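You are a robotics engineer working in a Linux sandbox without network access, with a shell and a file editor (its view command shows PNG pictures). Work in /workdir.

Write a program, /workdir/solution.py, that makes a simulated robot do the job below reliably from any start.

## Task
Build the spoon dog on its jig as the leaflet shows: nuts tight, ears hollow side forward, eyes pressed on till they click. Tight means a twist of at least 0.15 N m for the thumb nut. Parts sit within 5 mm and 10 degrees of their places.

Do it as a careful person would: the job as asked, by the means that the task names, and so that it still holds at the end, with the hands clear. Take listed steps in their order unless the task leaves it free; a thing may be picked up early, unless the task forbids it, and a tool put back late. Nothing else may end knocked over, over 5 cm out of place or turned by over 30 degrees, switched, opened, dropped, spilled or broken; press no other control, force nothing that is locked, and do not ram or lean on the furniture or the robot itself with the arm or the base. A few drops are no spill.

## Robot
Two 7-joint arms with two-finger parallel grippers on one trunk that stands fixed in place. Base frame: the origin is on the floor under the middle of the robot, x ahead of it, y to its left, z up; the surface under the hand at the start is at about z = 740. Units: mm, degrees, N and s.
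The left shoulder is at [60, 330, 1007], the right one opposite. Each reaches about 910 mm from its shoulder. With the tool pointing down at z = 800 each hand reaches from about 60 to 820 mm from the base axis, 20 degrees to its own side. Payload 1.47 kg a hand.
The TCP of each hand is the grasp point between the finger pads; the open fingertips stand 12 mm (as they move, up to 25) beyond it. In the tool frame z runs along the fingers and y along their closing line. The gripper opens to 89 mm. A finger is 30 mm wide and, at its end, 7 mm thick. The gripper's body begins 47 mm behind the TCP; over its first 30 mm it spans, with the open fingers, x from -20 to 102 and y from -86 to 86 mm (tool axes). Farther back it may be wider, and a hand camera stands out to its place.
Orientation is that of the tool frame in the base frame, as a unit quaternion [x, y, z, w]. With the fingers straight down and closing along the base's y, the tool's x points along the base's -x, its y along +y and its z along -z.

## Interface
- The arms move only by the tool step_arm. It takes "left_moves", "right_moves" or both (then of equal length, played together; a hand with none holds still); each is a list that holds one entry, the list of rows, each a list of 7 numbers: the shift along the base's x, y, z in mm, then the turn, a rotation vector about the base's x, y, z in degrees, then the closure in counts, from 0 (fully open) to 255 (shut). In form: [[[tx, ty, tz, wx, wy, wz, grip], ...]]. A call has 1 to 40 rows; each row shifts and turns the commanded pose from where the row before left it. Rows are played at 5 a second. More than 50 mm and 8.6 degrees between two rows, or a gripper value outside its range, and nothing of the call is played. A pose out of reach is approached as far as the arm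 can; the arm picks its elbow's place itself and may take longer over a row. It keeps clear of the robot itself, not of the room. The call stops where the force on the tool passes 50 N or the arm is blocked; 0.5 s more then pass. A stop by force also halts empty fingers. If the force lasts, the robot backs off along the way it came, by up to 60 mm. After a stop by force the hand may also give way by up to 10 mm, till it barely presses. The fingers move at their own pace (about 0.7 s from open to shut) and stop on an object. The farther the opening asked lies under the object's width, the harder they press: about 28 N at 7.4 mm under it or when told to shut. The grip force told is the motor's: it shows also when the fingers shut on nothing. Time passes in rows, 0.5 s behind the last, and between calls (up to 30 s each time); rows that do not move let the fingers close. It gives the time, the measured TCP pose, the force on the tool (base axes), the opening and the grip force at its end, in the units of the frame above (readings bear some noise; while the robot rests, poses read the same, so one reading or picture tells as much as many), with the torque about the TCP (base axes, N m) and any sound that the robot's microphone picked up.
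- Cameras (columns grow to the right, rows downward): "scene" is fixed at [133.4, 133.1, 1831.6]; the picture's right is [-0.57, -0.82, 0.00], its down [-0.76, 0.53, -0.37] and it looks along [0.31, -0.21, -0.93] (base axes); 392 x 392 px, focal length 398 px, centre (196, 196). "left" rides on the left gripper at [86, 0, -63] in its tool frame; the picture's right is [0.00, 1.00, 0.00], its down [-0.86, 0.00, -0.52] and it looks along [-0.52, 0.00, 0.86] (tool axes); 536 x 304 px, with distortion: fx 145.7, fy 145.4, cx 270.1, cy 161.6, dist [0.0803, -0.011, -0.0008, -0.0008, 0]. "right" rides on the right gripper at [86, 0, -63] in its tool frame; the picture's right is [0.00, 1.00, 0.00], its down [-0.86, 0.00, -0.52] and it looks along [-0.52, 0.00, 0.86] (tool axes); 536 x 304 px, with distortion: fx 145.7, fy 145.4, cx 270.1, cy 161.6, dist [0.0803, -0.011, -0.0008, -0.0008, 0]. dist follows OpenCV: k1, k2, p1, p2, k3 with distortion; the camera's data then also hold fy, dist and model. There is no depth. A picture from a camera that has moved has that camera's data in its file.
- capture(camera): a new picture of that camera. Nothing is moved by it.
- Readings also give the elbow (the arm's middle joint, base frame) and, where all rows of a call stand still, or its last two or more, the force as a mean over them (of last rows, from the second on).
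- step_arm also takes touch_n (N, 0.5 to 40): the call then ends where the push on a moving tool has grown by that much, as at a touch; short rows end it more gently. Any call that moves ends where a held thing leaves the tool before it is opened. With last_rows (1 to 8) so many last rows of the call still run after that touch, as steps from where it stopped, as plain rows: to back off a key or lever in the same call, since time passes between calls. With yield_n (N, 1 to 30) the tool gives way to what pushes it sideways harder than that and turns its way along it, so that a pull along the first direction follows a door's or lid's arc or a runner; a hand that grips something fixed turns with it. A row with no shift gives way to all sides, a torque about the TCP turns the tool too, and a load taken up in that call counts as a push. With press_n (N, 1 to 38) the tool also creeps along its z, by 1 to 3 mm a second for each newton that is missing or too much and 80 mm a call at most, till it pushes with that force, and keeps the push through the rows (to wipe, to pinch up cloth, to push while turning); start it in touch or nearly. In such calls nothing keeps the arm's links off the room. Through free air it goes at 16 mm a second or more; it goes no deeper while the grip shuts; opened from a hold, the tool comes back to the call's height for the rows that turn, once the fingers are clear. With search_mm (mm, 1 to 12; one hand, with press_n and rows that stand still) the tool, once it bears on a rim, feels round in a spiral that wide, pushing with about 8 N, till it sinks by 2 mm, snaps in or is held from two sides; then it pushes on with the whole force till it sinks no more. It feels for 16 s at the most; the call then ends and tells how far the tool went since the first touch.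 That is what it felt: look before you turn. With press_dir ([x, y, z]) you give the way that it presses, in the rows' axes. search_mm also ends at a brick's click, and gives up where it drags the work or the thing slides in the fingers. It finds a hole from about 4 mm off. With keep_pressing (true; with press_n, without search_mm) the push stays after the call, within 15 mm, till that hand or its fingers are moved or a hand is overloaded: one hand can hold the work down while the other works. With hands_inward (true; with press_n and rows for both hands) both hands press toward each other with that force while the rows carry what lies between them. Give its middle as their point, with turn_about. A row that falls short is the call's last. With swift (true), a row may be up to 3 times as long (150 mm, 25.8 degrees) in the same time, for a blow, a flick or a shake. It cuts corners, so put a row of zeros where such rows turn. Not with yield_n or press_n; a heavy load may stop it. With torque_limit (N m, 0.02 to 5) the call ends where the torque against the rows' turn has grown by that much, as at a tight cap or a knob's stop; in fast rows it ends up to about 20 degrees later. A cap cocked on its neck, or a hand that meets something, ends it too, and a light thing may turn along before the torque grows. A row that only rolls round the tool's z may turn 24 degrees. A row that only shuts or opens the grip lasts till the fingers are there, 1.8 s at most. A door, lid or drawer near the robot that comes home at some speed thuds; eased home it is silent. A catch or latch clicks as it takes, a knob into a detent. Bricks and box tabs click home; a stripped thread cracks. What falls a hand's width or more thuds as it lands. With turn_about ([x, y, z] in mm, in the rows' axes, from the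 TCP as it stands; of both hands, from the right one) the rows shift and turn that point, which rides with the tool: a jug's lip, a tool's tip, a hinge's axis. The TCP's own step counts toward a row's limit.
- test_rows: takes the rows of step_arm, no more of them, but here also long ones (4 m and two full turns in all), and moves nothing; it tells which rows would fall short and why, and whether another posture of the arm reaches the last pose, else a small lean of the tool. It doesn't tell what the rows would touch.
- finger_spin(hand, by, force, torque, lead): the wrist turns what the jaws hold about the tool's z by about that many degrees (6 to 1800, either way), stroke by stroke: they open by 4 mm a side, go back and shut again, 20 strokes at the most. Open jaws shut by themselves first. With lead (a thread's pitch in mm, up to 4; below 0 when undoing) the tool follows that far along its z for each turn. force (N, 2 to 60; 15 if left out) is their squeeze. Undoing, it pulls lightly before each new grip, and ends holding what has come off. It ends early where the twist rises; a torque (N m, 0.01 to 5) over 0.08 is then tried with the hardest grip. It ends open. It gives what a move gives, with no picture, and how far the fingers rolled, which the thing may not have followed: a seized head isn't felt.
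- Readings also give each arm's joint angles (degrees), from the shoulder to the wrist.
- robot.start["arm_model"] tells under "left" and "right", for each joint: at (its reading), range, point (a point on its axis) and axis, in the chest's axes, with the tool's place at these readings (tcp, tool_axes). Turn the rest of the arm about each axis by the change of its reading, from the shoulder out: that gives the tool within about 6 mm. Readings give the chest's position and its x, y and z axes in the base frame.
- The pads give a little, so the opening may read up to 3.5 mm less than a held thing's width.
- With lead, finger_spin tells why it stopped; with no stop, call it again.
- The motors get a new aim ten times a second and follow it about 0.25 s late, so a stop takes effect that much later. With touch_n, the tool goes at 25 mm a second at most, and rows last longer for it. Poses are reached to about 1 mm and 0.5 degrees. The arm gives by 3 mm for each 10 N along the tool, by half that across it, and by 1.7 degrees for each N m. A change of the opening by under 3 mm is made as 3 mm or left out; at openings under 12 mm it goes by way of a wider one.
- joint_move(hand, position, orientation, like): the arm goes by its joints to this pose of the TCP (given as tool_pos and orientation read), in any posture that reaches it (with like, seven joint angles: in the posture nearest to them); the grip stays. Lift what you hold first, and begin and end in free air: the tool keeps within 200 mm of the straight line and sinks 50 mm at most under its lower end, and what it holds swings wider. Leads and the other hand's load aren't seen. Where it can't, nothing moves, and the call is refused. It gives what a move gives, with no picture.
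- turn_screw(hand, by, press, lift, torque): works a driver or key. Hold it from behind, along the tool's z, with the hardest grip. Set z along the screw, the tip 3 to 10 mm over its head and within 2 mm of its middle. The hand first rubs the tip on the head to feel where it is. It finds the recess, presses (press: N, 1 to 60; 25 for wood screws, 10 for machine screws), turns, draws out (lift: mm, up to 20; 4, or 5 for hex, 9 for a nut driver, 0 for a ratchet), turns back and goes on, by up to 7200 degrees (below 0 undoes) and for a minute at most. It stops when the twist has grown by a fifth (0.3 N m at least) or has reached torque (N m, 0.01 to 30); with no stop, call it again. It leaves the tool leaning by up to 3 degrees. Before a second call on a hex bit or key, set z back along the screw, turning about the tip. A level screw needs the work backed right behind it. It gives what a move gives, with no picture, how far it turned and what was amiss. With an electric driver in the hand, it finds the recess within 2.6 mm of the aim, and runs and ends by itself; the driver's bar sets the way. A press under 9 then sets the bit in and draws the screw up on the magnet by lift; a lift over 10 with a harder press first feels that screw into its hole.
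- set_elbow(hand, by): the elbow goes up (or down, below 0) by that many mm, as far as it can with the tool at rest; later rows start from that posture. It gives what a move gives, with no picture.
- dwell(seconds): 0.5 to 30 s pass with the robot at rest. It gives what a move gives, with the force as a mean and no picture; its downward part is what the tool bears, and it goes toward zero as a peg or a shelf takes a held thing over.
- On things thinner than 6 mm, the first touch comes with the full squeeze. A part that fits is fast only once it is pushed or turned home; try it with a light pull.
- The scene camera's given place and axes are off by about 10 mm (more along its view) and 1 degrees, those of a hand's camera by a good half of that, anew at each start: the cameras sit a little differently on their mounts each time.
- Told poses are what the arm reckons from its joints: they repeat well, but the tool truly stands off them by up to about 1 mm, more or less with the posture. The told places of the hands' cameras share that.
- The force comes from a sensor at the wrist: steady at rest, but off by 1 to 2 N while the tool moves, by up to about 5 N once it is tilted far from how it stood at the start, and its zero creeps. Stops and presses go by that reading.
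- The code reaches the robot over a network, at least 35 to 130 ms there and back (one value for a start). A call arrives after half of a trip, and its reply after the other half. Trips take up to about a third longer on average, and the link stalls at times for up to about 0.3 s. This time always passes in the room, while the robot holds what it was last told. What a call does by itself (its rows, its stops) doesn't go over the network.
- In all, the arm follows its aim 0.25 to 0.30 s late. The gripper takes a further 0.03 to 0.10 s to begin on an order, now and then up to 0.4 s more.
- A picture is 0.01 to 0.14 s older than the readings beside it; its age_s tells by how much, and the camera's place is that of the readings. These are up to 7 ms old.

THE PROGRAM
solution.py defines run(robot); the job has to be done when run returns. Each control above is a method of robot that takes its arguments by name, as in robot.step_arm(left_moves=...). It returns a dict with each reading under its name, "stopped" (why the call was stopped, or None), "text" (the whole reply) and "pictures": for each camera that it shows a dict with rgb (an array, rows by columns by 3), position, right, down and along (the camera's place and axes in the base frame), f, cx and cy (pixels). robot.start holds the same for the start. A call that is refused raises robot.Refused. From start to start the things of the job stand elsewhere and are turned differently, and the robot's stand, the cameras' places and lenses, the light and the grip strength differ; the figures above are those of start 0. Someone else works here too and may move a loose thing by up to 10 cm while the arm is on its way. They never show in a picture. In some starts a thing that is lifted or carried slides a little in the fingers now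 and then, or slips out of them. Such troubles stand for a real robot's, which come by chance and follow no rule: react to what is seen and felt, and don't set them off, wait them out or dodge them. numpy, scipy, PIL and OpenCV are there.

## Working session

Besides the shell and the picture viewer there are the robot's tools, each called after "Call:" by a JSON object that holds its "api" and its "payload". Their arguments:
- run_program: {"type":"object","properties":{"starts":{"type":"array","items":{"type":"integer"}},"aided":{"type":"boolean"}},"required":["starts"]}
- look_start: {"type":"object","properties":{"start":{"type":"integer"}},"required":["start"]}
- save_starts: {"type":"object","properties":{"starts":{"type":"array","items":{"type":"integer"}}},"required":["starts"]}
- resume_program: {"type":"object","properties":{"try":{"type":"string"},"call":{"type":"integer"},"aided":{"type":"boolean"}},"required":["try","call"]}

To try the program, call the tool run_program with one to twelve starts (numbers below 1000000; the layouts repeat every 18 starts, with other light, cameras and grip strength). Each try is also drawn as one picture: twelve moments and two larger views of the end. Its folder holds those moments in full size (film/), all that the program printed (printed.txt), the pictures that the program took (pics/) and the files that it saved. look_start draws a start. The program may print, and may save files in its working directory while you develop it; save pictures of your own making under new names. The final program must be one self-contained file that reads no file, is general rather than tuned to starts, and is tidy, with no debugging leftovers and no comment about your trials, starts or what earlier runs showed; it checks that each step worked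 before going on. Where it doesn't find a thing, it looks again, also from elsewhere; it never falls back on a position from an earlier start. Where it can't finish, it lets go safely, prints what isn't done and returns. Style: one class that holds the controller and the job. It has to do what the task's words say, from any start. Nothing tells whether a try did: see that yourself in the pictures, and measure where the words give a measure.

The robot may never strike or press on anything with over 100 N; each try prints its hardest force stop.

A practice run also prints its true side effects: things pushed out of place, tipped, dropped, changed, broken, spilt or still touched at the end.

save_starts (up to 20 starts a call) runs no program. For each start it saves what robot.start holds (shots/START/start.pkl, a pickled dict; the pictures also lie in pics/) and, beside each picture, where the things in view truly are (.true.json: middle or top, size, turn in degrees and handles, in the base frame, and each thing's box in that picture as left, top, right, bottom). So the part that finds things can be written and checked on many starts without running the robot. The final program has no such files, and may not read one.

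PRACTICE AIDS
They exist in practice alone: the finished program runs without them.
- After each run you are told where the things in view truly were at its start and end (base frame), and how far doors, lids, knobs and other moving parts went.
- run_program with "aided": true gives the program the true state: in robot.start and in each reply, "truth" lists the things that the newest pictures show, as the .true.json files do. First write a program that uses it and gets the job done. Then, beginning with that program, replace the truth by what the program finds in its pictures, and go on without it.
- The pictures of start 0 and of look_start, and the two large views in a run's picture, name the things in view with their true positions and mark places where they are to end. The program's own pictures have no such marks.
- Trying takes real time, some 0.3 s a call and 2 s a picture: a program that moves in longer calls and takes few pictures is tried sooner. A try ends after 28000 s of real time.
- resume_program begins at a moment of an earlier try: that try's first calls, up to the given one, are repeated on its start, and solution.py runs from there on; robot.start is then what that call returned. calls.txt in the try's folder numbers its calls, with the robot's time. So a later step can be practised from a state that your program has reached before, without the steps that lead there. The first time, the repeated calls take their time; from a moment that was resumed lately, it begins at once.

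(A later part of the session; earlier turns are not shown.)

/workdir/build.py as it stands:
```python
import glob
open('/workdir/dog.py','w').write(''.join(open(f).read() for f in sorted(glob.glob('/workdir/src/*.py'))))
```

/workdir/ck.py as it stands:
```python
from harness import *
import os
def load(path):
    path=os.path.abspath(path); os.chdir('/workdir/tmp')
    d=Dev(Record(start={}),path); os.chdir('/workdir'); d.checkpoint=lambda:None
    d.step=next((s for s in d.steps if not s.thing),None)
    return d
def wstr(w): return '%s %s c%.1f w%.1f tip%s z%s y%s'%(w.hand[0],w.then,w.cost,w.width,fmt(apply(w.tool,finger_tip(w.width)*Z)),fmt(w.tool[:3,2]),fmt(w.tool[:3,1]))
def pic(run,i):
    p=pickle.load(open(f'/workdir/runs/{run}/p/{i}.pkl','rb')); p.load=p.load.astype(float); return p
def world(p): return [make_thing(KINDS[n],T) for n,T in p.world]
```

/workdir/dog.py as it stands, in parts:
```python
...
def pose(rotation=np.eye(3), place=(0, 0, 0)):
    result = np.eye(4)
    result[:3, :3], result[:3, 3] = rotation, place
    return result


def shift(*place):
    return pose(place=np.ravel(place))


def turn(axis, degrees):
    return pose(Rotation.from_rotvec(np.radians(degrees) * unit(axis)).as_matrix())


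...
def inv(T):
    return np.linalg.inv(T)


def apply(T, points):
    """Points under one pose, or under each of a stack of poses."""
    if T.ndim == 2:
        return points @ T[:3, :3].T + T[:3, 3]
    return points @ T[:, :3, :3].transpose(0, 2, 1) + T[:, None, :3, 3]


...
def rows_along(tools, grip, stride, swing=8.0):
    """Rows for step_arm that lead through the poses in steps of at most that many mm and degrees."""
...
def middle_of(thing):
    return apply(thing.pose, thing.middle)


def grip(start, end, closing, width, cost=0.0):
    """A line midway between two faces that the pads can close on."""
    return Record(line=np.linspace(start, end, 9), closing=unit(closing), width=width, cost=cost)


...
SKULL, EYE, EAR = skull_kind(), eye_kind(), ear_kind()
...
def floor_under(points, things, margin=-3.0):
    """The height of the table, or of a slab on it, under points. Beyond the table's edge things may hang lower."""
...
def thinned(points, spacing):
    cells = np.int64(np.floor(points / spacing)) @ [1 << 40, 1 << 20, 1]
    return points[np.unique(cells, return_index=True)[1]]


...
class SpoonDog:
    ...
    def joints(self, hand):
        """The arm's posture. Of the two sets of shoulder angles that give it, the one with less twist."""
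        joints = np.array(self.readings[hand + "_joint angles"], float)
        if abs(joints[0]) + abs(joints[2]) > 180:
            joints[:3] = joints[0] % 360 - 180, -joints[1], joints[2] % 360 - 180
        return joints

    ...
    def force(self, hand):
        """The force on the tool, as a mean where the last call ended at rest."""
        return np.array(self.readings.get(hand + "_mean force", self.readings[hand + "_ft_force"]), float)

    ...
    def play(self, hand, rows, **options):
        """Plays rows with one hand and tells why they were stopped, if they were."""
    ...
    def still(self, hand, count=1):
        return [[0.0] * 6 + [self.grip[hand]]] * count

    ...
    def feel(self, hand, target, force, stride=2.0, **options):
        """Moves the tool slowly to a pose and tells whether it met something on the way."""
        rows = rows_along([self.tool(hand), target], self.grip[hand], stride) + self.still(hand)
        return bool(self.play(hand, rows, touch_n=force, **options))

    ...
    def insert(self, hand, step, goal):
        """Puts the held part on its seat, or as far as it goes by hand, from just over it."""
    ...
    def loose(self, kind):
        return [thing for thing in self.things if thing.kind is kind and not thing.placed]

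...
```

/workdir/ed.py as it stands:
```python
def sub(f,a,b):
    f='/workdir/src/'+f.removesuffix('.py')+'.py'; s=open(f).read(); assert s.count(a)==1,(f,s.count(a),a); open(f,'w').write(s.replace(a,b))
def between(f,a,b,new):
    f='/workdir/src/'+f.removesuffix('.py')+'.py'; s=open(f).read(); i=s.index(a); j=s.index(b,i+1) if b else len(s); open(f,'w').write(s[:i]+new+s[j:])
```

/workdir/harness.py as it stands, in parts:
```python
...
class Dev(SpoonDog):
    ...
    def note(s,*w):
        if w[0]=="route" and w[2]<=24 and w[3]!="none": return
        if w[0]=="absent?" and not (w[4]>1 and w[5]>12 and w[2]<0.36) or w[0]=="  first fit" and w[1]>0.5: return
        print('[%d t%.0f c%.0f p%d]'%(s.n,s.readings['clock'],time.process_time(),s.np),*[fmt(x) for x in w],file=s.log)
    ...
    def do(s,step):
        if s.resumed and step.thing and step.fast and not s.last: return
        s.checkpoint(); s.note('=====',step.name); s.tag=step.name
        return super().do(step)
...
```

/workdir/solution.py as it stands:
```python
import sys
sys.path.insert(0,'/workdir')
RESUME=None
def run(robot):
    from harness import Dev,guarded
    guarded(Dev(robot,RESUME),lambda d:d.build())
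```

```bash
cd /workdir && cp -r src bak/src_ctx13a && cat > tmp/e24.py <<'EOF'
from ed import *
between('j_job','    def start_thread(self, hand, hanging):','    def insert(self, hand, step, goal):','''    def turn_nut(self, hand, turns):
        """Turns the held nut through these angles, counterclockwise from above."""
        tool, axis = self.tool(hand), shift(middle_of(self.held[hand]))
        tools = [axis @ turn(Z, degrees) @ inv(axis) @ tool for degrees in turns]
        self.play(hand, rows_along([tool, *tools], self.grip[hand], 2.0) + self.still(hand))

    def start_thread(self, hand, hanging):
        """Turns a nut on its stud's tip and tells by a light pull whether the thread has caught: the pull is
        stopped, or the dog's weight is added to the force that the nut gave when it hung free. If not, the nut is
        turned back, so that it is sure to come away without the dog."""
        self.turn_nut(hand, (25, 50, 75, 50, 25, 0) if self.joints(hand)[6] < -90 else (-25, -50, -75))
        tool = self.tool(hand)
        stopped = self.feel(hand, shift(0, 0, 4.5) @ tool, 2.2, 1.0)
        self.play(hand, self.still(hand, 4))
        rise, pull = self.tool(hand)[2, 3] - tool[2, 3], hanging - self.force(hand)[2]
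        self.note("  thread", stopped, rise, pull)
        if not stopped and pull < 0.7:
            self.turn_nut(hand, (25, 50, 75, 100))
            return False
        if max(rise, pull) > 1.0:
            self.feel(hand, shift(0, 0, -1) @ tool, max(pull, 1.0), 1.0)
        return True

''')
EOF
cat ed.py; grep -n "def pushing_poses" src/*.py; ls runs/049_start118/ | grep "^c[0-9]" | sort -V | tr '\n' ' '; cat tmp/mk.sh; cat tmp/x6.py; cat tmp/r8.py; cat harness.py | head -70
```

```text
def sub(f,a,b):
    f='/workdir/src/'+f.removesuffix('.py')+'.py'; s=open(f).read(); assert s.count(a)==1,(f,s.count(a),a); open(f,'w').write(s.replace(a,b))
def between(f,a,b,new):
    f='/workdir/src/'+f.removesuffix('.py')+'.py'; s=open(f).read(); i=s.index(a); j=s.index(b,i+1) if b else len(s); open(f,'w').write(s[:i]+new+s[j:])
src/g_grasp.py:112:def pushing_poses(own, way, floor):
c124.pkl c136.pkl c154.pkl c183.pkl c217.pkl c235.pkl c272.pkl c290.pkl c333.pkl c351.pkl c387.pkl c401.pkl c421.pkl c441.pkl c480.pkl c498.pkl c530.pkl c545.pkl c578.pkl c598.pkl c636.pkl c652.pkl c701.pkl c717.pkl c749.pkl c759.pkl c796.pkl c812.pkl c835.pkl c854.pkl c865.pkl c875.pkl c909.pkl c923.pkl c946.pkl c964.pkl c975.pkl c985.pkl c1020.pkl c1034.pkl c1057.pkl c1074.pkl c1085.pkl c1095.pkl c1131.pkl c1145.pkl c1166.pkl c1215.pkl c1234.pkl c1245.pkl c1256.pkl c1268.pkl c1306.pkl c1322.pkl c1341.pkl c1362.pkl c1376.pkl c1391.pkl c1404.pkl #!/bin/bash
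# mk.sh module checkpoint mode
cat > /workdir/solution.py <<EOT
import sys
sys.path.insert(0,'/workdir'); sys.path.insert(0,'/workdir/tmp')
RESUME='/workdir/runs/$2.pkl'
def run(robot):
    from harness import Dev,guarded
    import $1
    guarded(Dev(robot,RESUME),lambda d:$1.go(d,'$3'))
EOT
from harness import *
def go(d,mode):
    "do the next `mode` open steps only"
    try:
        for step in [s for s in d.steps if not s.thing][:int(mode)]: d.do(step)
    except Trouble: d.note('STOPPED',traceback.format_exc())
from ck import *
import sys,time
for ck,kind,idx in eval(sys.argv[1]):
    d=load('runs/'+ck); th=d.loose(KINDS[kind])[idx]
    print('==',ck,kind,fmt(middle_of(th)),fmt(th.pose[:3,2]))
    t=time.time(); ws=[w for h in HANDS for w in d.cheapest(h,th,rough=True)]; print([wstr(w) for w in ws],round(time.time()-t,1))
    t=time.time()
    for w in sorted(d.nudges(th),key=lambda w:w.cost)[:5]: print('  ',w.hand,round(w.cost,1),fmt(w.move),'z',fmt(w.start[:3,2]),'x',fmt(w.start[:3,0]),'low',round(apply(w.start,hand_points(0))[:,2].min(),1))
    print('  time',round(time.time()-t,1))
import sys,pickle,time,traceback,os
sys.path.insert(0,'/workdir')
from dog import *
np.set_printoptions(precision=1,suppress=True,linewidth=200)
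KINDS={k.name:k for k in (JIG,LEAFLET,SPOON_BOARD,FITTINGS_BOARD,SPINE,*LEGS.values(),NUT,EYE,SPACER,TAIL,TONGUE,SKULL,EAR)}
def fmt(x):
    if isinstance(x,(float,np.floating)): return '%.2f'%x
    if isinstance(x,np.ndarray): return '['+' '.join('%.1f'%v if abs(v)<100 else '%.0f'%v for v in x.ravel())+']'
    if isinstance(x,(list,tuple)): return '('+' '.join(fmt(v) for v in x)+')'
    return str(x)
class Dev(SpoonDog):
    def __init__(s,robot,resume=None):
        s.log=open('log.txt','w',buffering=1); s.pics=[]; s.tag=''; s.n=0; s.np=0; s.start=robot.start; s.resumed=bool(resume); s.last=False
        if resume:
            c=pickle.load(open(resume,'rb')); now=dict(robot.start); robot.start={**c['start'],**now}; s.start=robot.start
        super().__init__(robot)
        if resume:
            s.n=c['n']; s.mounts.update(c['mounts']); s.grip=c['grip']; s.unexplored=0.0; s.readings={**c['readings'],**now}
            for name,extra in c['things']:
                t=make_thing(KINDS[name],np.eye(4)); vars(t).update(extra); s.things.append(t)
            s.jig=s.things[0]
            for h,i in c['held'].items(): s.held[h]=None if i is None else s.things[i]
            for st,i in zip(s.steps,c['done']): st.thing=None if i is None else s.things[i]; st.fast=i is not None
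    def checkpoint(s):
        ix=lambda t:s.things.index(t) if t in s.things else None
        pickle.dump(dict(n=s.n,start={k:v for k,v in s.start.items() if k in('arm_model','chest position')},mounts=s.mounts,grip=s.grip,
          readings={k:v for k,v in s.readings.items() if k not in('pictures',)},
          things=[(t.name,{k:v for k,v in vars(t).items() if k not in vars(t.kind) and k!='kind'}) for t in s.things],
          held={h:ix(t) for h,t in s.held.items()},done=[ix(st.thing) for st in s.steps]),open(f'c{s.n}.pkl','wb'))
    def note(s,*w):
        if w[0]=="route" and w[2]<=24 and w[3]!="none": return
        if w[0]=="absent?" and not (w[4]>1 and w[5]>12 and w[2]<0.36) or w[0]=="  first fit" and w[1]>0.5: return
        print('[%d t%.0f c%.0f p%d]'%(s.n,s.readings['clock'],time.process_time(),s.np),*[fmt(x) for x in w],file=s.log)
    def call(s,control,**a):
        s.n+=1
        r=super().call(control,**a)
        s.truth=r.get('truth')
        if r.get('stopped') and 'touch_n' not in a: s.note('stopped',control,r['stopped'])
        if 'left_tool_pos' in r or 'right_tool_pos' in r:
            with open('calls.log','a') as f: print(s.n,control,{k:v for k,v in a.items() if not k.endswith('_moves')},repr(r.get('text'))[:1500],file=f)
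        return r
    def picture(s,hand):
        p=super().picture(hand); q=Record(**vars(p)); q.n=s.n; q.truth=s.truth; q.tag=s.tag; q.world=[(t.name,t.pose.copy()) for t in s.things]; q.load=q.load.astype(np.float16)
        q.held={h:(t.name,t.in_hand.copy()) for h,t in s.held.items() if t}
        os.makedirs('p',exist_ok=True); pickle.dump(q,open(f'p/{s.np}.pkl','wb')); s.np+=1; return p
    def do(s,step):
        if s.resumed and step.thing and step.fast and not s.last: return
        s.checkpoint(); s.note('=====',step.name); s.tag=step.name
        return super().do(step)
    def prepare(s):
        if not s.resumed: super().prepare()
    def last_look(s):
        s.last=True; s.checkpoint(); s.note('===== last look'); super().last_look()
    def measure_hold(s,hand,*a):
        r=super().measure_hold(hand,*a); s.versus(s.held[hand]); return r
    def look_closely(s,thing):
        super().look_closely(thing); s.versus(thing)
    def versus(s,t):
        tr=[x for x in (s.truth or []) if t.name.split()[-1] in x['name'] and 'board' not in x['name']] if isinstance(s.truth,list) else []
        if tr:
            x=min(tr,key=lambda x:norm(middle_of(t)-x['centre'])); s.note('   truth',middle_of(t)-x['centre'],'tilt',angle(t.pose[:3,2],Z),x.get('tilt'))
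    def plan(s,things,step):
        s.checkpoint()
        return super().plan(things,step)
    def mount(s,step,way):
        s.checkpoint(); s.note('--- mount')
        return super().mount(step,way)
def guarded(d,f):
    try: f(d)
    except Exception: print(traceback.format_exc()[-160:]); d.note(traceback.format_exc())
```

```bash
cd /workdir && export OPENBLAS_NUM_THREADS=1 OMP_NUM_THREADS=1 && cat >> tmp/e24.py <<'EOF'
sub('g_grasp','''    fine = touches.any(0) & ~touches[0] & (cost < 2.5)
    return tools[fine], cost[fine]''','''    fine = touches.any(0) & ~touches[0] & (cost < 2.5)
    skimming = np.repeat([max(0, height + 4.5 - np.ptp(own[:, 2])) for _, height in offsets], len(turns))
    return tools[fine], (cost + 2 * skimming)[fine]''')
EOF
./py tmp/r8.py "[('049_start119/c1211.pkl','ear',0)]" 2>&1 | tail -8; ./py tmp/e24.py && ./rs && ./py tmp/r8.py "[('049_start119/c1211.pkl','ear',0),('035_start58/c695.pkl','nut',0)]" 2>&1 | tail -16
```

```text
== 049_start119/c1211.pkl ear [413 175 756] [-0.5 -0.9 0.1]
['l mount c10.6 w12.0 tip[0.8 -16.5 35.8] z[0.6 0.2 -0.8] y[-0.7 0.4 -0.5]', 'r mount c10.4 w6.0 tip[0.4 -3.3 49.4] z[0.7 0.6 -0.4] y[0.7 -0.5 0.4]'] 3.5
   right 1.5 [-54.0 0.0 0.0] z [0.4 -0.0 -0.9] x [-0.2 1.0 -0.1] low 758.0
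   right 1.6 [-46.8 -27.0 0.0] z [0.4 0.0 -0.9] x [-0.7 -0.6 -0.3] low 758.0
   right 1.8 [-46.8 27.0 0.0] z [0.4 -0.0 -0.9] x [0.5 0.9 0.2] low 758.0
   right 7.9 [-27.0 46.8 0.0] z [0.4 -0.0 -0.9] x [0.5 0.9 0.2] low 758.0
   right 8.1 [0.0 54.0 0.0] z [0.4 -0.0 -0.9] x [0.5 0.9 0.2] low 758.0
  time 15.6
== 049_start119/c1211.pkl ear [413 175 756] [-0.5 -0.9 0.1]
['l mount c10.6 w12.0 tip[0.8 -16.5 35.8] z[0.6 0.2 -0.8] y[-0.7 0.4 -0.5]', 'r mount c10.4 w6.0 tip[0.4 -3.3 49.4] z[0.7 0.6 -0.4] y[0.7 -0.5 0.4]'] 3.5
   right 1.5 [-54.0 0.0 0.0] z [0.4 -0.0 -0.9] x [-0.2 1.0 -0.1] low 758.0
   right 1.6 [-46.8 -27.0 0.0] z [0.4 0.0 -0.9] x [-0.7 -0.6 -0.3] low 758.0
   right 1.8 [-46.8 27.0 0.0] z [0.4 -0.0 -0.9] x [0.5 0.9 0.2] low 758.0
   right 7.9 [-27.0 46.8 0.0] z [0.4 -0.0 -0.9] x [0.5 0.9 0.2] low 758.0
   right 8.1 [0.0 54.0 0.0] z [0.4 -0.0 -0.9] x [0.5 0.9 0.2] low 758.0
  time 15.1
== 035_start58/c695.pkl nut [697 60.9 749] [0.0 0.0 1.0]
['r mount c11.0 w28.0 tip[-8.4 2.8 12.6] z[-0.3 -0.3 -0.9] y[-0.3 -0.9 0.3]'] 7.3
   left 1.5 [-0.0 -54.0 0.0] z [0.0 -0.0 -1.0] x [0.2 1.0 0.0] low 745.0
   right 3.0 [27.0 -46.8 0.0] z [-0.0 0.4 -0.9] x [0.5 -0.8 -0.3] low 753.5
   right 5.7 [26.0 15.0 0.0] z [-0.0 0.4 -0.9] x [0.2 -0.9 -0.4] low 745.0
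   right 6.2 [30.0 0.0 0.0] z [0.0 0.4 -0.9] x [-0.2 0.9 0.4] low 753.5
   right 9.1 [28.6 -16.5 0.0] z [-0.0 0.4 -0.9] x [-0.8 -0.6 -0.2] low 753.5
  time 16.5
```

```bash
cd /workdir && export OPENBLAS_NUM_THREADS=1 OMP_NUM_THREADS=1 && cat > tmp/e25.py <<'EOF'
from ed import *
sub('g_grasp','''    skimming = np.repeat([max(0, height + 4.5 - np.ptp(own[:, 2])) for _, height in offsets], len(turns))
    return tools[fine], (cost + 2 * skimming)[fine]''','''    skimming = np.repeat([max(0, height + 7 - np.ptp(own[:, 2])) for _, height in offsets], len(turns))
    return tools[fine], (cost + 2 * skimming)[fine]''')
EOF
./py tmp/e25.py && ./rs && cat > tmp/r9.py <<'EOF'
from ck import *
d=load('runs/049_start119/c1211.pkl'); th=d.loose(EAR)[0]
own=apply(th.pose,thinned(th.points,2.5)); print(own[:,2].min(),own[:,2].max(),d.jig.pose[2,3],floor_under(own[None, own[:, 2].argmin()], d.things, 0.0))
EOF
./py tmp/r9.py; ./py tmp/r8.py "[('049_start119/c1211.pkl','ear',0),('035_start58/c695.pkl','nut',0)]" 2>&1 | tail -16; grep -n "def floor_under" -A10 dog.py
```

```text
753.153542691811 763.4585211104835 753.0374615389845 [753.]
== 049_start119/c1211.pkl ear [413 175 756] [-0.5 -0.9 0.1]
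['l mount c10.6 w12.0 tip[0.8 -16.5 35.8] z[0.6 0.2 -0.8] y[-0.7 0.4 -0.5]', 'r mount c10.4 w6.0 tip[0.4 -3.3 49.4] z[0.7 0.6 -0.4] y[0.7 -0.5 0.4]'] 4.0
   left 3.6 [-46.8 -27.0 0.0] z [0.5 -0.5 -0.7] x [0.7 0.7 0.1] low 754.5
   right 4.9 [-54.0 0.0 0.0] z [0.4 -0.0 -0.9] x [-0.2 1.0 -0.1] low 758.0
   right 5.2 [-46.8 27.0 0.0] z [0.4 -0.0 -0.9] x [0.5 0.9 0.2] low 758.0
   right 8.6 [0.0 54.0 0.0] z [0.4 0.0 -0.9] x [-0.7 -0.6 -0.3] low 754.5
   right 9.2 [27.0 46.8 0.0] z [0.3 0.3 -0.9] x [-0.7 -0.6 -0.4] low 754.5
  time 16.9
== 035_start58/c695.pkl nut [697 60.9 749] [0.0 0.0 1.0]
['r mount c11.0 w28.0 tip[-8.4 2.8 12.6] z[-0.3 -0.3 -0.9] y[-0.3 -0.9 0.3]'] 7.9
   left 1.5 [-0.0 -54.0 0.0] z [0.0 -0.0 -1.0] x [0.2 1.0 0.0] low 745.0
   right 5.7 [26.0 15.0 0.0] z [-0.0 0.4 -0.9] x [0.2 -0.9 -0.4] low 745.0
   right 5.9 [23.4 -13.5 0.0] z [0.0 0.7 -0.7] x [-0.2 -0.7 -0.7] low 745.0
   right 6.8 [27.0 0.0 0.0] z [0.0 0.7 -0.7] x [-0.2 -0.7 -0.7] low 745.0
   right 7.9 [27.0 -46.8 0.0] z [-0.0 0.4 -0.9] x [0.5 -0.8 -0.3] low 753.5
  time 18.3
1133:def floor_under(points, things, margin=-3.0):
1134-    """The height of the table, or of a slab on it, under points. Beyond the table's edge things may hang lower."""
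1135-    height = np.full(points.shape[:-1], TABLE)
1136-    for thing in sorted(things, key=lambda thing: thing.kind is not JIG):
1137-        if thing.kind is JIG:
1138-            height[~on_table(points, thing, -6.0)] -= 50
1139-        if thing.slab:
1140-            height[on_slab(points, thing, margin)] = thing.pose[2, 3]
1141-    return height
1142-
1143-
```

```bash
cd /workdir && cat > tmp/x8.py <<'EOF'
from harness import *
def go(d,mode):
    "force the verdict 'not caught' the first `mode` times"
    left=[int(mode)]; real=d.start_thread
    def forced(hand,hanging):
        if not left[0]: return real(hand,hanging)
        left[0]-=1
        d.turn_nut(hand,(25,50,75,50,25,0) if d.joints(hand)[6]<-90 else (-25,-50,-75))
        tool=d.tool(hand); stopped=d.feel(hand,shift(0,0,4.5)@tool,2.2,1.0); d.play(hand,d.still(hand,4))
        d.note('forced',stopped,d.tool(hand)[2,3]-tool[2,3],hanging-d.force(hand)[2])
        d.turn_nut(hand,(25,50,75,100)); d.play(hand,d.still(hand,4))
        d.note('after turning back',d.tool(hand)[2,3]-tool[2,3],hanging-d.force(hand)[2],d.joints(hand))
        return False
    d.start_thread=forced
    try:
        for step in [s for s in d.steps if not s.thing][:1]: d.do(step)
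    except Trouble: d.note('STOPPED',traceback.format_exc())
EOF
bash tmp/mk.sh x8 049_start118/c717 3
```

```text
(no output)
```

Call:
{"api": "resume_program", "payload": {"try": "049_start118", "call": 717, "aided": true}}

```text
start 118: the program ran to its end; ended at 1588 s after 233 calls; force stops 0; side effects: none; picture: runs/050_start118/film.png
truly, at the start (base frame, mm): spoon spine middle [566.0, 208.0, 760.0], turned 20.0 degrees; spoon tongue middle [617.0, 530.0, 768.0], turned -95.0 degrees; spoon skull middle [521.0, 525.0, 779.0], turned -95.0 degrees; right hind leg middle [647.0, 37.0, 791.0], turned -2.0 degrees; left hind leg middle [895.0, -106.0, 795.0], turned 147.0 degrees; right front leg middle [767.0, -29.0, 791.0], turned -94.0 degrees; left front leg middle [722.0, -154.0, 795.0], turned -153.0 degrees; spoon ear middle [550.0, 25.0, 780.0], turned -90.0 degrees; spoon ear middle [550.0, -25.0, 780.0], turned -90.0 degrees; spoon tail middle [550.0, -86.0, 793.0], turned -90.0 degrees; spacer ring middle [550.0, -130.0, 759.0], turned -90.0 degrees; spacer ring middle [550.0, -175.0, 759.0], turned -90.0 degrees; thumb nut middle [447.0, -131.0, 749.0], turned 95.0 degrees; thumb nut middle [512.0, 21.0, 759.0], turned 5.0 degrees; thumb nut middle [449.0, 104.0, 749.0], turned 46.0 degrees; bead eye middle [426.0, -204.0, 746.0], turned -139.0 degrees
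truly, at the end (base frame, mm): spoon spine middle [670.0, 255.0, 869.0], turned -90.0 degrees; spoon tongue middle [617.0, 530.0, 768.0], turned -95.0 degrees; spoon skull middle [521.0, 525.0, 779.0], turned -95.0 degrees; right hind leg middle [692.0, 171.0, 803.0], turned -90.0 degrees; left hind leg middle [647.0, 169.0, 807.0], turned -83.0 degrees; right front leg middle [692.0, 284.0, 803.0], turned -91.0 degrees; left front leg middle [648.0, 285.0, 807.0], turned -91.0 degrees; spoon ear middle [550.0, 25.0, 780.0], turned -90.0 degrees; spoon ear middle [550.0, -25.0, 780.0], turned -90.0 degrees; spoon tail middle [550.0, -86.0, 793.0], turned -90.0 degrees; spacer ring middle [670.0, 153.0, 865.0], turned 146.0 degrees; spacer ring middle [669.0, 253.0, 865.0], turned -90.0 degrees; thumb nut middle [619.0, 93.0, 751.0], turned -19.0 degrees; thumb nut middle [670.0, 253.0, 877.0], turned 79.0 degrees; thumb nut middle [670.0, 153.0, 877.0], turned -62.0 degrees; dog leaflet middle [899.0, 240.0, 873.0], turned -90.0 degrees
At the hip nut: the hip nut's thread hasn't caught.
At the hip nut: the hip nut's thread hasn't caught.
At the hip nut: the hip nut's thread hasn't caught.
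```

```bash
cd /workdir; W=150 X="agree\|elbow\|board\|watch\|route\|at grasp\|in hand\|truth" ./lg 050_start118 0 60; for n in $(grep "after turning" runs/050_start118/log.txt | sed -E 's/^\[([0-9]+).*/\1/'); do ./cl 050_start118 $((n-5)) $((n+1)) left | grep -v '^$' | cut -c1-120; echo; done
```

```text
[717 p0] ===== hip nut
[717 p0] --- mount
[727 p3] align spine 0.60 669 [-0.3 0.4 -0.1 0.0 0.0 0.2]
[743 p5]   peck [0.0 5.0] [0.6 5.0 8.1]
[745 p5]   peck [0.0 0.0] [-0.7 0.3 5.0]
[745 p5]   in after 1 hip nut [-0.7 0.3 5.0]
[748 p5] forced True 2.70 0.46
[750 p5] after turning back 2.90 -0.06 [20.1 35.2 -5.6 78.2 3.7 66.0 -6.5]
[751 p5] TROUBLE the hip nut's thread hasn't caught
[751 p5] --- mount
[761 p8] align spine 0.57 681 [-0.7 -0.2 0.1 0.0 0.0 -0.1]
[775 p10]   peck [0.0 5.0] [0.3 4.8 7.9]
[777 p10]   peck [0.0 0.0] [-0.7 0.1 4.6]
[777 p10]   in after 1 hip nut [-0.7 0.1 4.6]
[780 p10] forced True 0.40 0.34
[782 p10] after turning back 0.80 0.10 [20.0 35.4 -5.4 78.4 3.5 65.6 -5.9]
[783 p10] TROUBLE the hip nut's thread hasn't caught
[783 p10] way nut left set down 6.31 width 23.00 tip [0.1 1.4 5.5] z [-0.0 0.0 -1.0] leans (1)
[801 p13] set down nut [0.2 0.0 -0.2]
[818 p16] closely nut 0.76 0.69 [505 141 749] up [0.0 -0.0 1.0] moved 1.21
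[818 p16] way nut right set down 6.62 width 23.00 tip [0.0 -0.0 6.3] z [0.0 -0.0 -1.0] leans (0 0)
[830 p19] locate nut 0.75 was 0.69 [0.0 -1.4 -0.2 -0.3 -0.0 -1.9]
[833 p19] closed 24.20 for 23.00 (-1.10 0.80 0.40)
[833 p19] lift 0 7.80 7.80 12.00
[834 p19] way nut right set down 6.31 width 23.00 tip [-0.0 -0.2 6.3] z [-0.0 0.0 -1.0] leans (0)
[852 p22] set down nut [-0.4 0.8 -0.9]
[854 p22] way nut left mount 3.31 width 23.00 tip [0.0 -0.0 6.3] z [0.0 -0.0 -1.0] leans (0 0)
[871 p25] locate nut 0.70 was 0.69 [-0.9 -0.4 -1.2 -0.1 0.0 -0.6]
[874 p25] closed 24.20 for 23.00 (0.80 0.40 1.40)
[874 p25] lift 0 6.91 6.91 12.00
[875 p25] --- mount
[886 p28] align spine 0.59 676 [0.3 -0.1 0.2 0.0 -0.0 0.1]
[901 p30]   peck [0.0 5.0] [0.1 5.3 7.9]
[903 p30]   peck [0.0 0.0] [-0.6 0.0 4.8]
[903 p30]   in after 1 hip nut [-0.6 0.0 4.8]
[906 p30] forced False 3.80 -0.15
[908 p30] after turning back 3.40 -0.21 [34.8 37.6 -26.6 77.7 17.1 67.9 -13.1]
[909 p30] TROUBLE the hip nut's thread hasn't caught
[909 p30] --- mount
[922 p33] align spine 0.65 604 [1.1 -2.0 -1.5 -0.0 -0.0 -0.0]
[933 p35]   peck [0.0 5.0] [0.2 4.9 9.0]
[935 p35]   peck [0.0 0.0] [-0.1 -0.3 5.5]
[935 p35]   in after 1 hip nut [-0.1 -0.3 5.5]
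[938 p35]   thread True 0.10 -0.01
[939 p35] spin 1090.00 [670 152 900]
[940 p35] stopped finger_spin the twist at the wrist rose to the torque asked for
[940 p35] spin 1008.00 [669 152 897]
[950 p37] inspect hip nut 0.70 228 [1.1 1.3 0.7] [1.0 0.6 -0.9]
[950 p37] END 147 MB
745 step_arm {'touch_n': 3.0} " tool_pos: [670.7, 153.1, 903.5] ft_force: [0.7, 0.4, 1.6] finger_gap: 24.2 stopped in ro
746 step_arm {} " tool_pos: [670.4, 152.6, 903.0] ft_force: [-1.8, -0.8, -0.4] finger_gap: 23.8
747 step_arm {'touch_n': 2.2} " tool_pos: [670.9, 153.2, 906.2] ft_force: [-0.4, -0.4, 0.7] finger_gap: 23.8 stopped in 
748 step_arm {} " tool_pos: [670.8, 153.2, 905.7] ft_force: [0.4, -0.2, 0.2] finger_gap: 23.8
749 step_arm {} " tool_pos: [670.8, 153.5, 906.3] ft_force: [1.1, 0.6, 1.0] finger_gap: 23.8
750 step_arm {} " tool_pos: [670.6, 153.2, 905.9] ft_force: [0.9, 0.6, 1.0] finger_gap: 23.8
751 step_arm {} " tool_pos: [670.9, 153.0, 921.7] ft_force: [1.0, 0.6, 0.9] finger_gap: 23.8

777 step_arm {'touch_n': 3.0} " tool_pos: [669.9, 152.6, 902.6] ft_force: [1.2, 0.3, 1.6] finger_gap: 23.8 stopped in ro
778 step_arm {} " tool_pos: [669.9, 152.2, 902.1] ft_force: [0.3, 0.2, 0.3] finger_gap: 23.0
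779 step_arm {'touch_n': 2.2} " tool_pos: [669.9, 151.9, 902.9] ft_force: [0.6, -0.1, 0.4] finger_gap: 23.0 stopped in r
780 step_arm {} " tool_pos: [669.9, 152.0, 902.5] ft_force: [0.5, 0.0, 0.8] finger_gap: 23.0
781 step_arm {} " tool_pos: [671.1, 152.8, 903.1] ft_force: [0.9, 0.6, 1.1] finger_gap: 23.0
782 step_arm {} " tool_pos: [671.1, 152.7, 902.9] ft_force: [0.9, 0.5, 1.0] finger_gap: 23.0
783 step_arm {} " tool_pos: [671.1, 152.6, 920.3] ft_force: [0.9, 0.5, 0.8] finger_gap: 23.0

903 step_arm {'touch_n': 3.0} " tool_pos: [671.1, 154.0, 903.6] ft_force: [-1.6, 0.6, -1.3] finger_gap: 24.2 stopped in 
904 step_arm {} " tool_pos: [671.9, 154.1, 906.2] ft_force: [0.7, 0.5, 0.8] finger_gap: 24.2
905 step_arm {'touch_n': 2.2} " tool_pos: [671.9, 153.9, 910.2] ft_force: [0.6, 0.4, 0.9] finger_gap: 24.2
906 step_arm {} " tool_pos: [671.8, 153.9, 910.0] ft_force: [0.6, 0.5, 0.9] finger_gap: 24.2
907 step_arm {} " tool_pos: [670.4, 153.3, 909.5] ft_force: [0.6, 0.4, 0.8] finger_gap: 24.2
908 step_arm {} " tool_pos: [670.5, 153.4, 909.6] ft_force: [0.7, 0.4, 0.9] finger_gap: 24.2
909 step_arm {} " tool_pos: [670.6, 153.2, 921.6] ft_force: [0.8, 0.5, 0.9] finger_gap: 24.2
```

```bash
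cd /workdir && export OPENBLAS_NUM_THREADS=1 OMP_NUM_THREADS=1; cp -r src bak/src_ctx13b; python3 final.py; ./rs
```

```text
3005 lines
```

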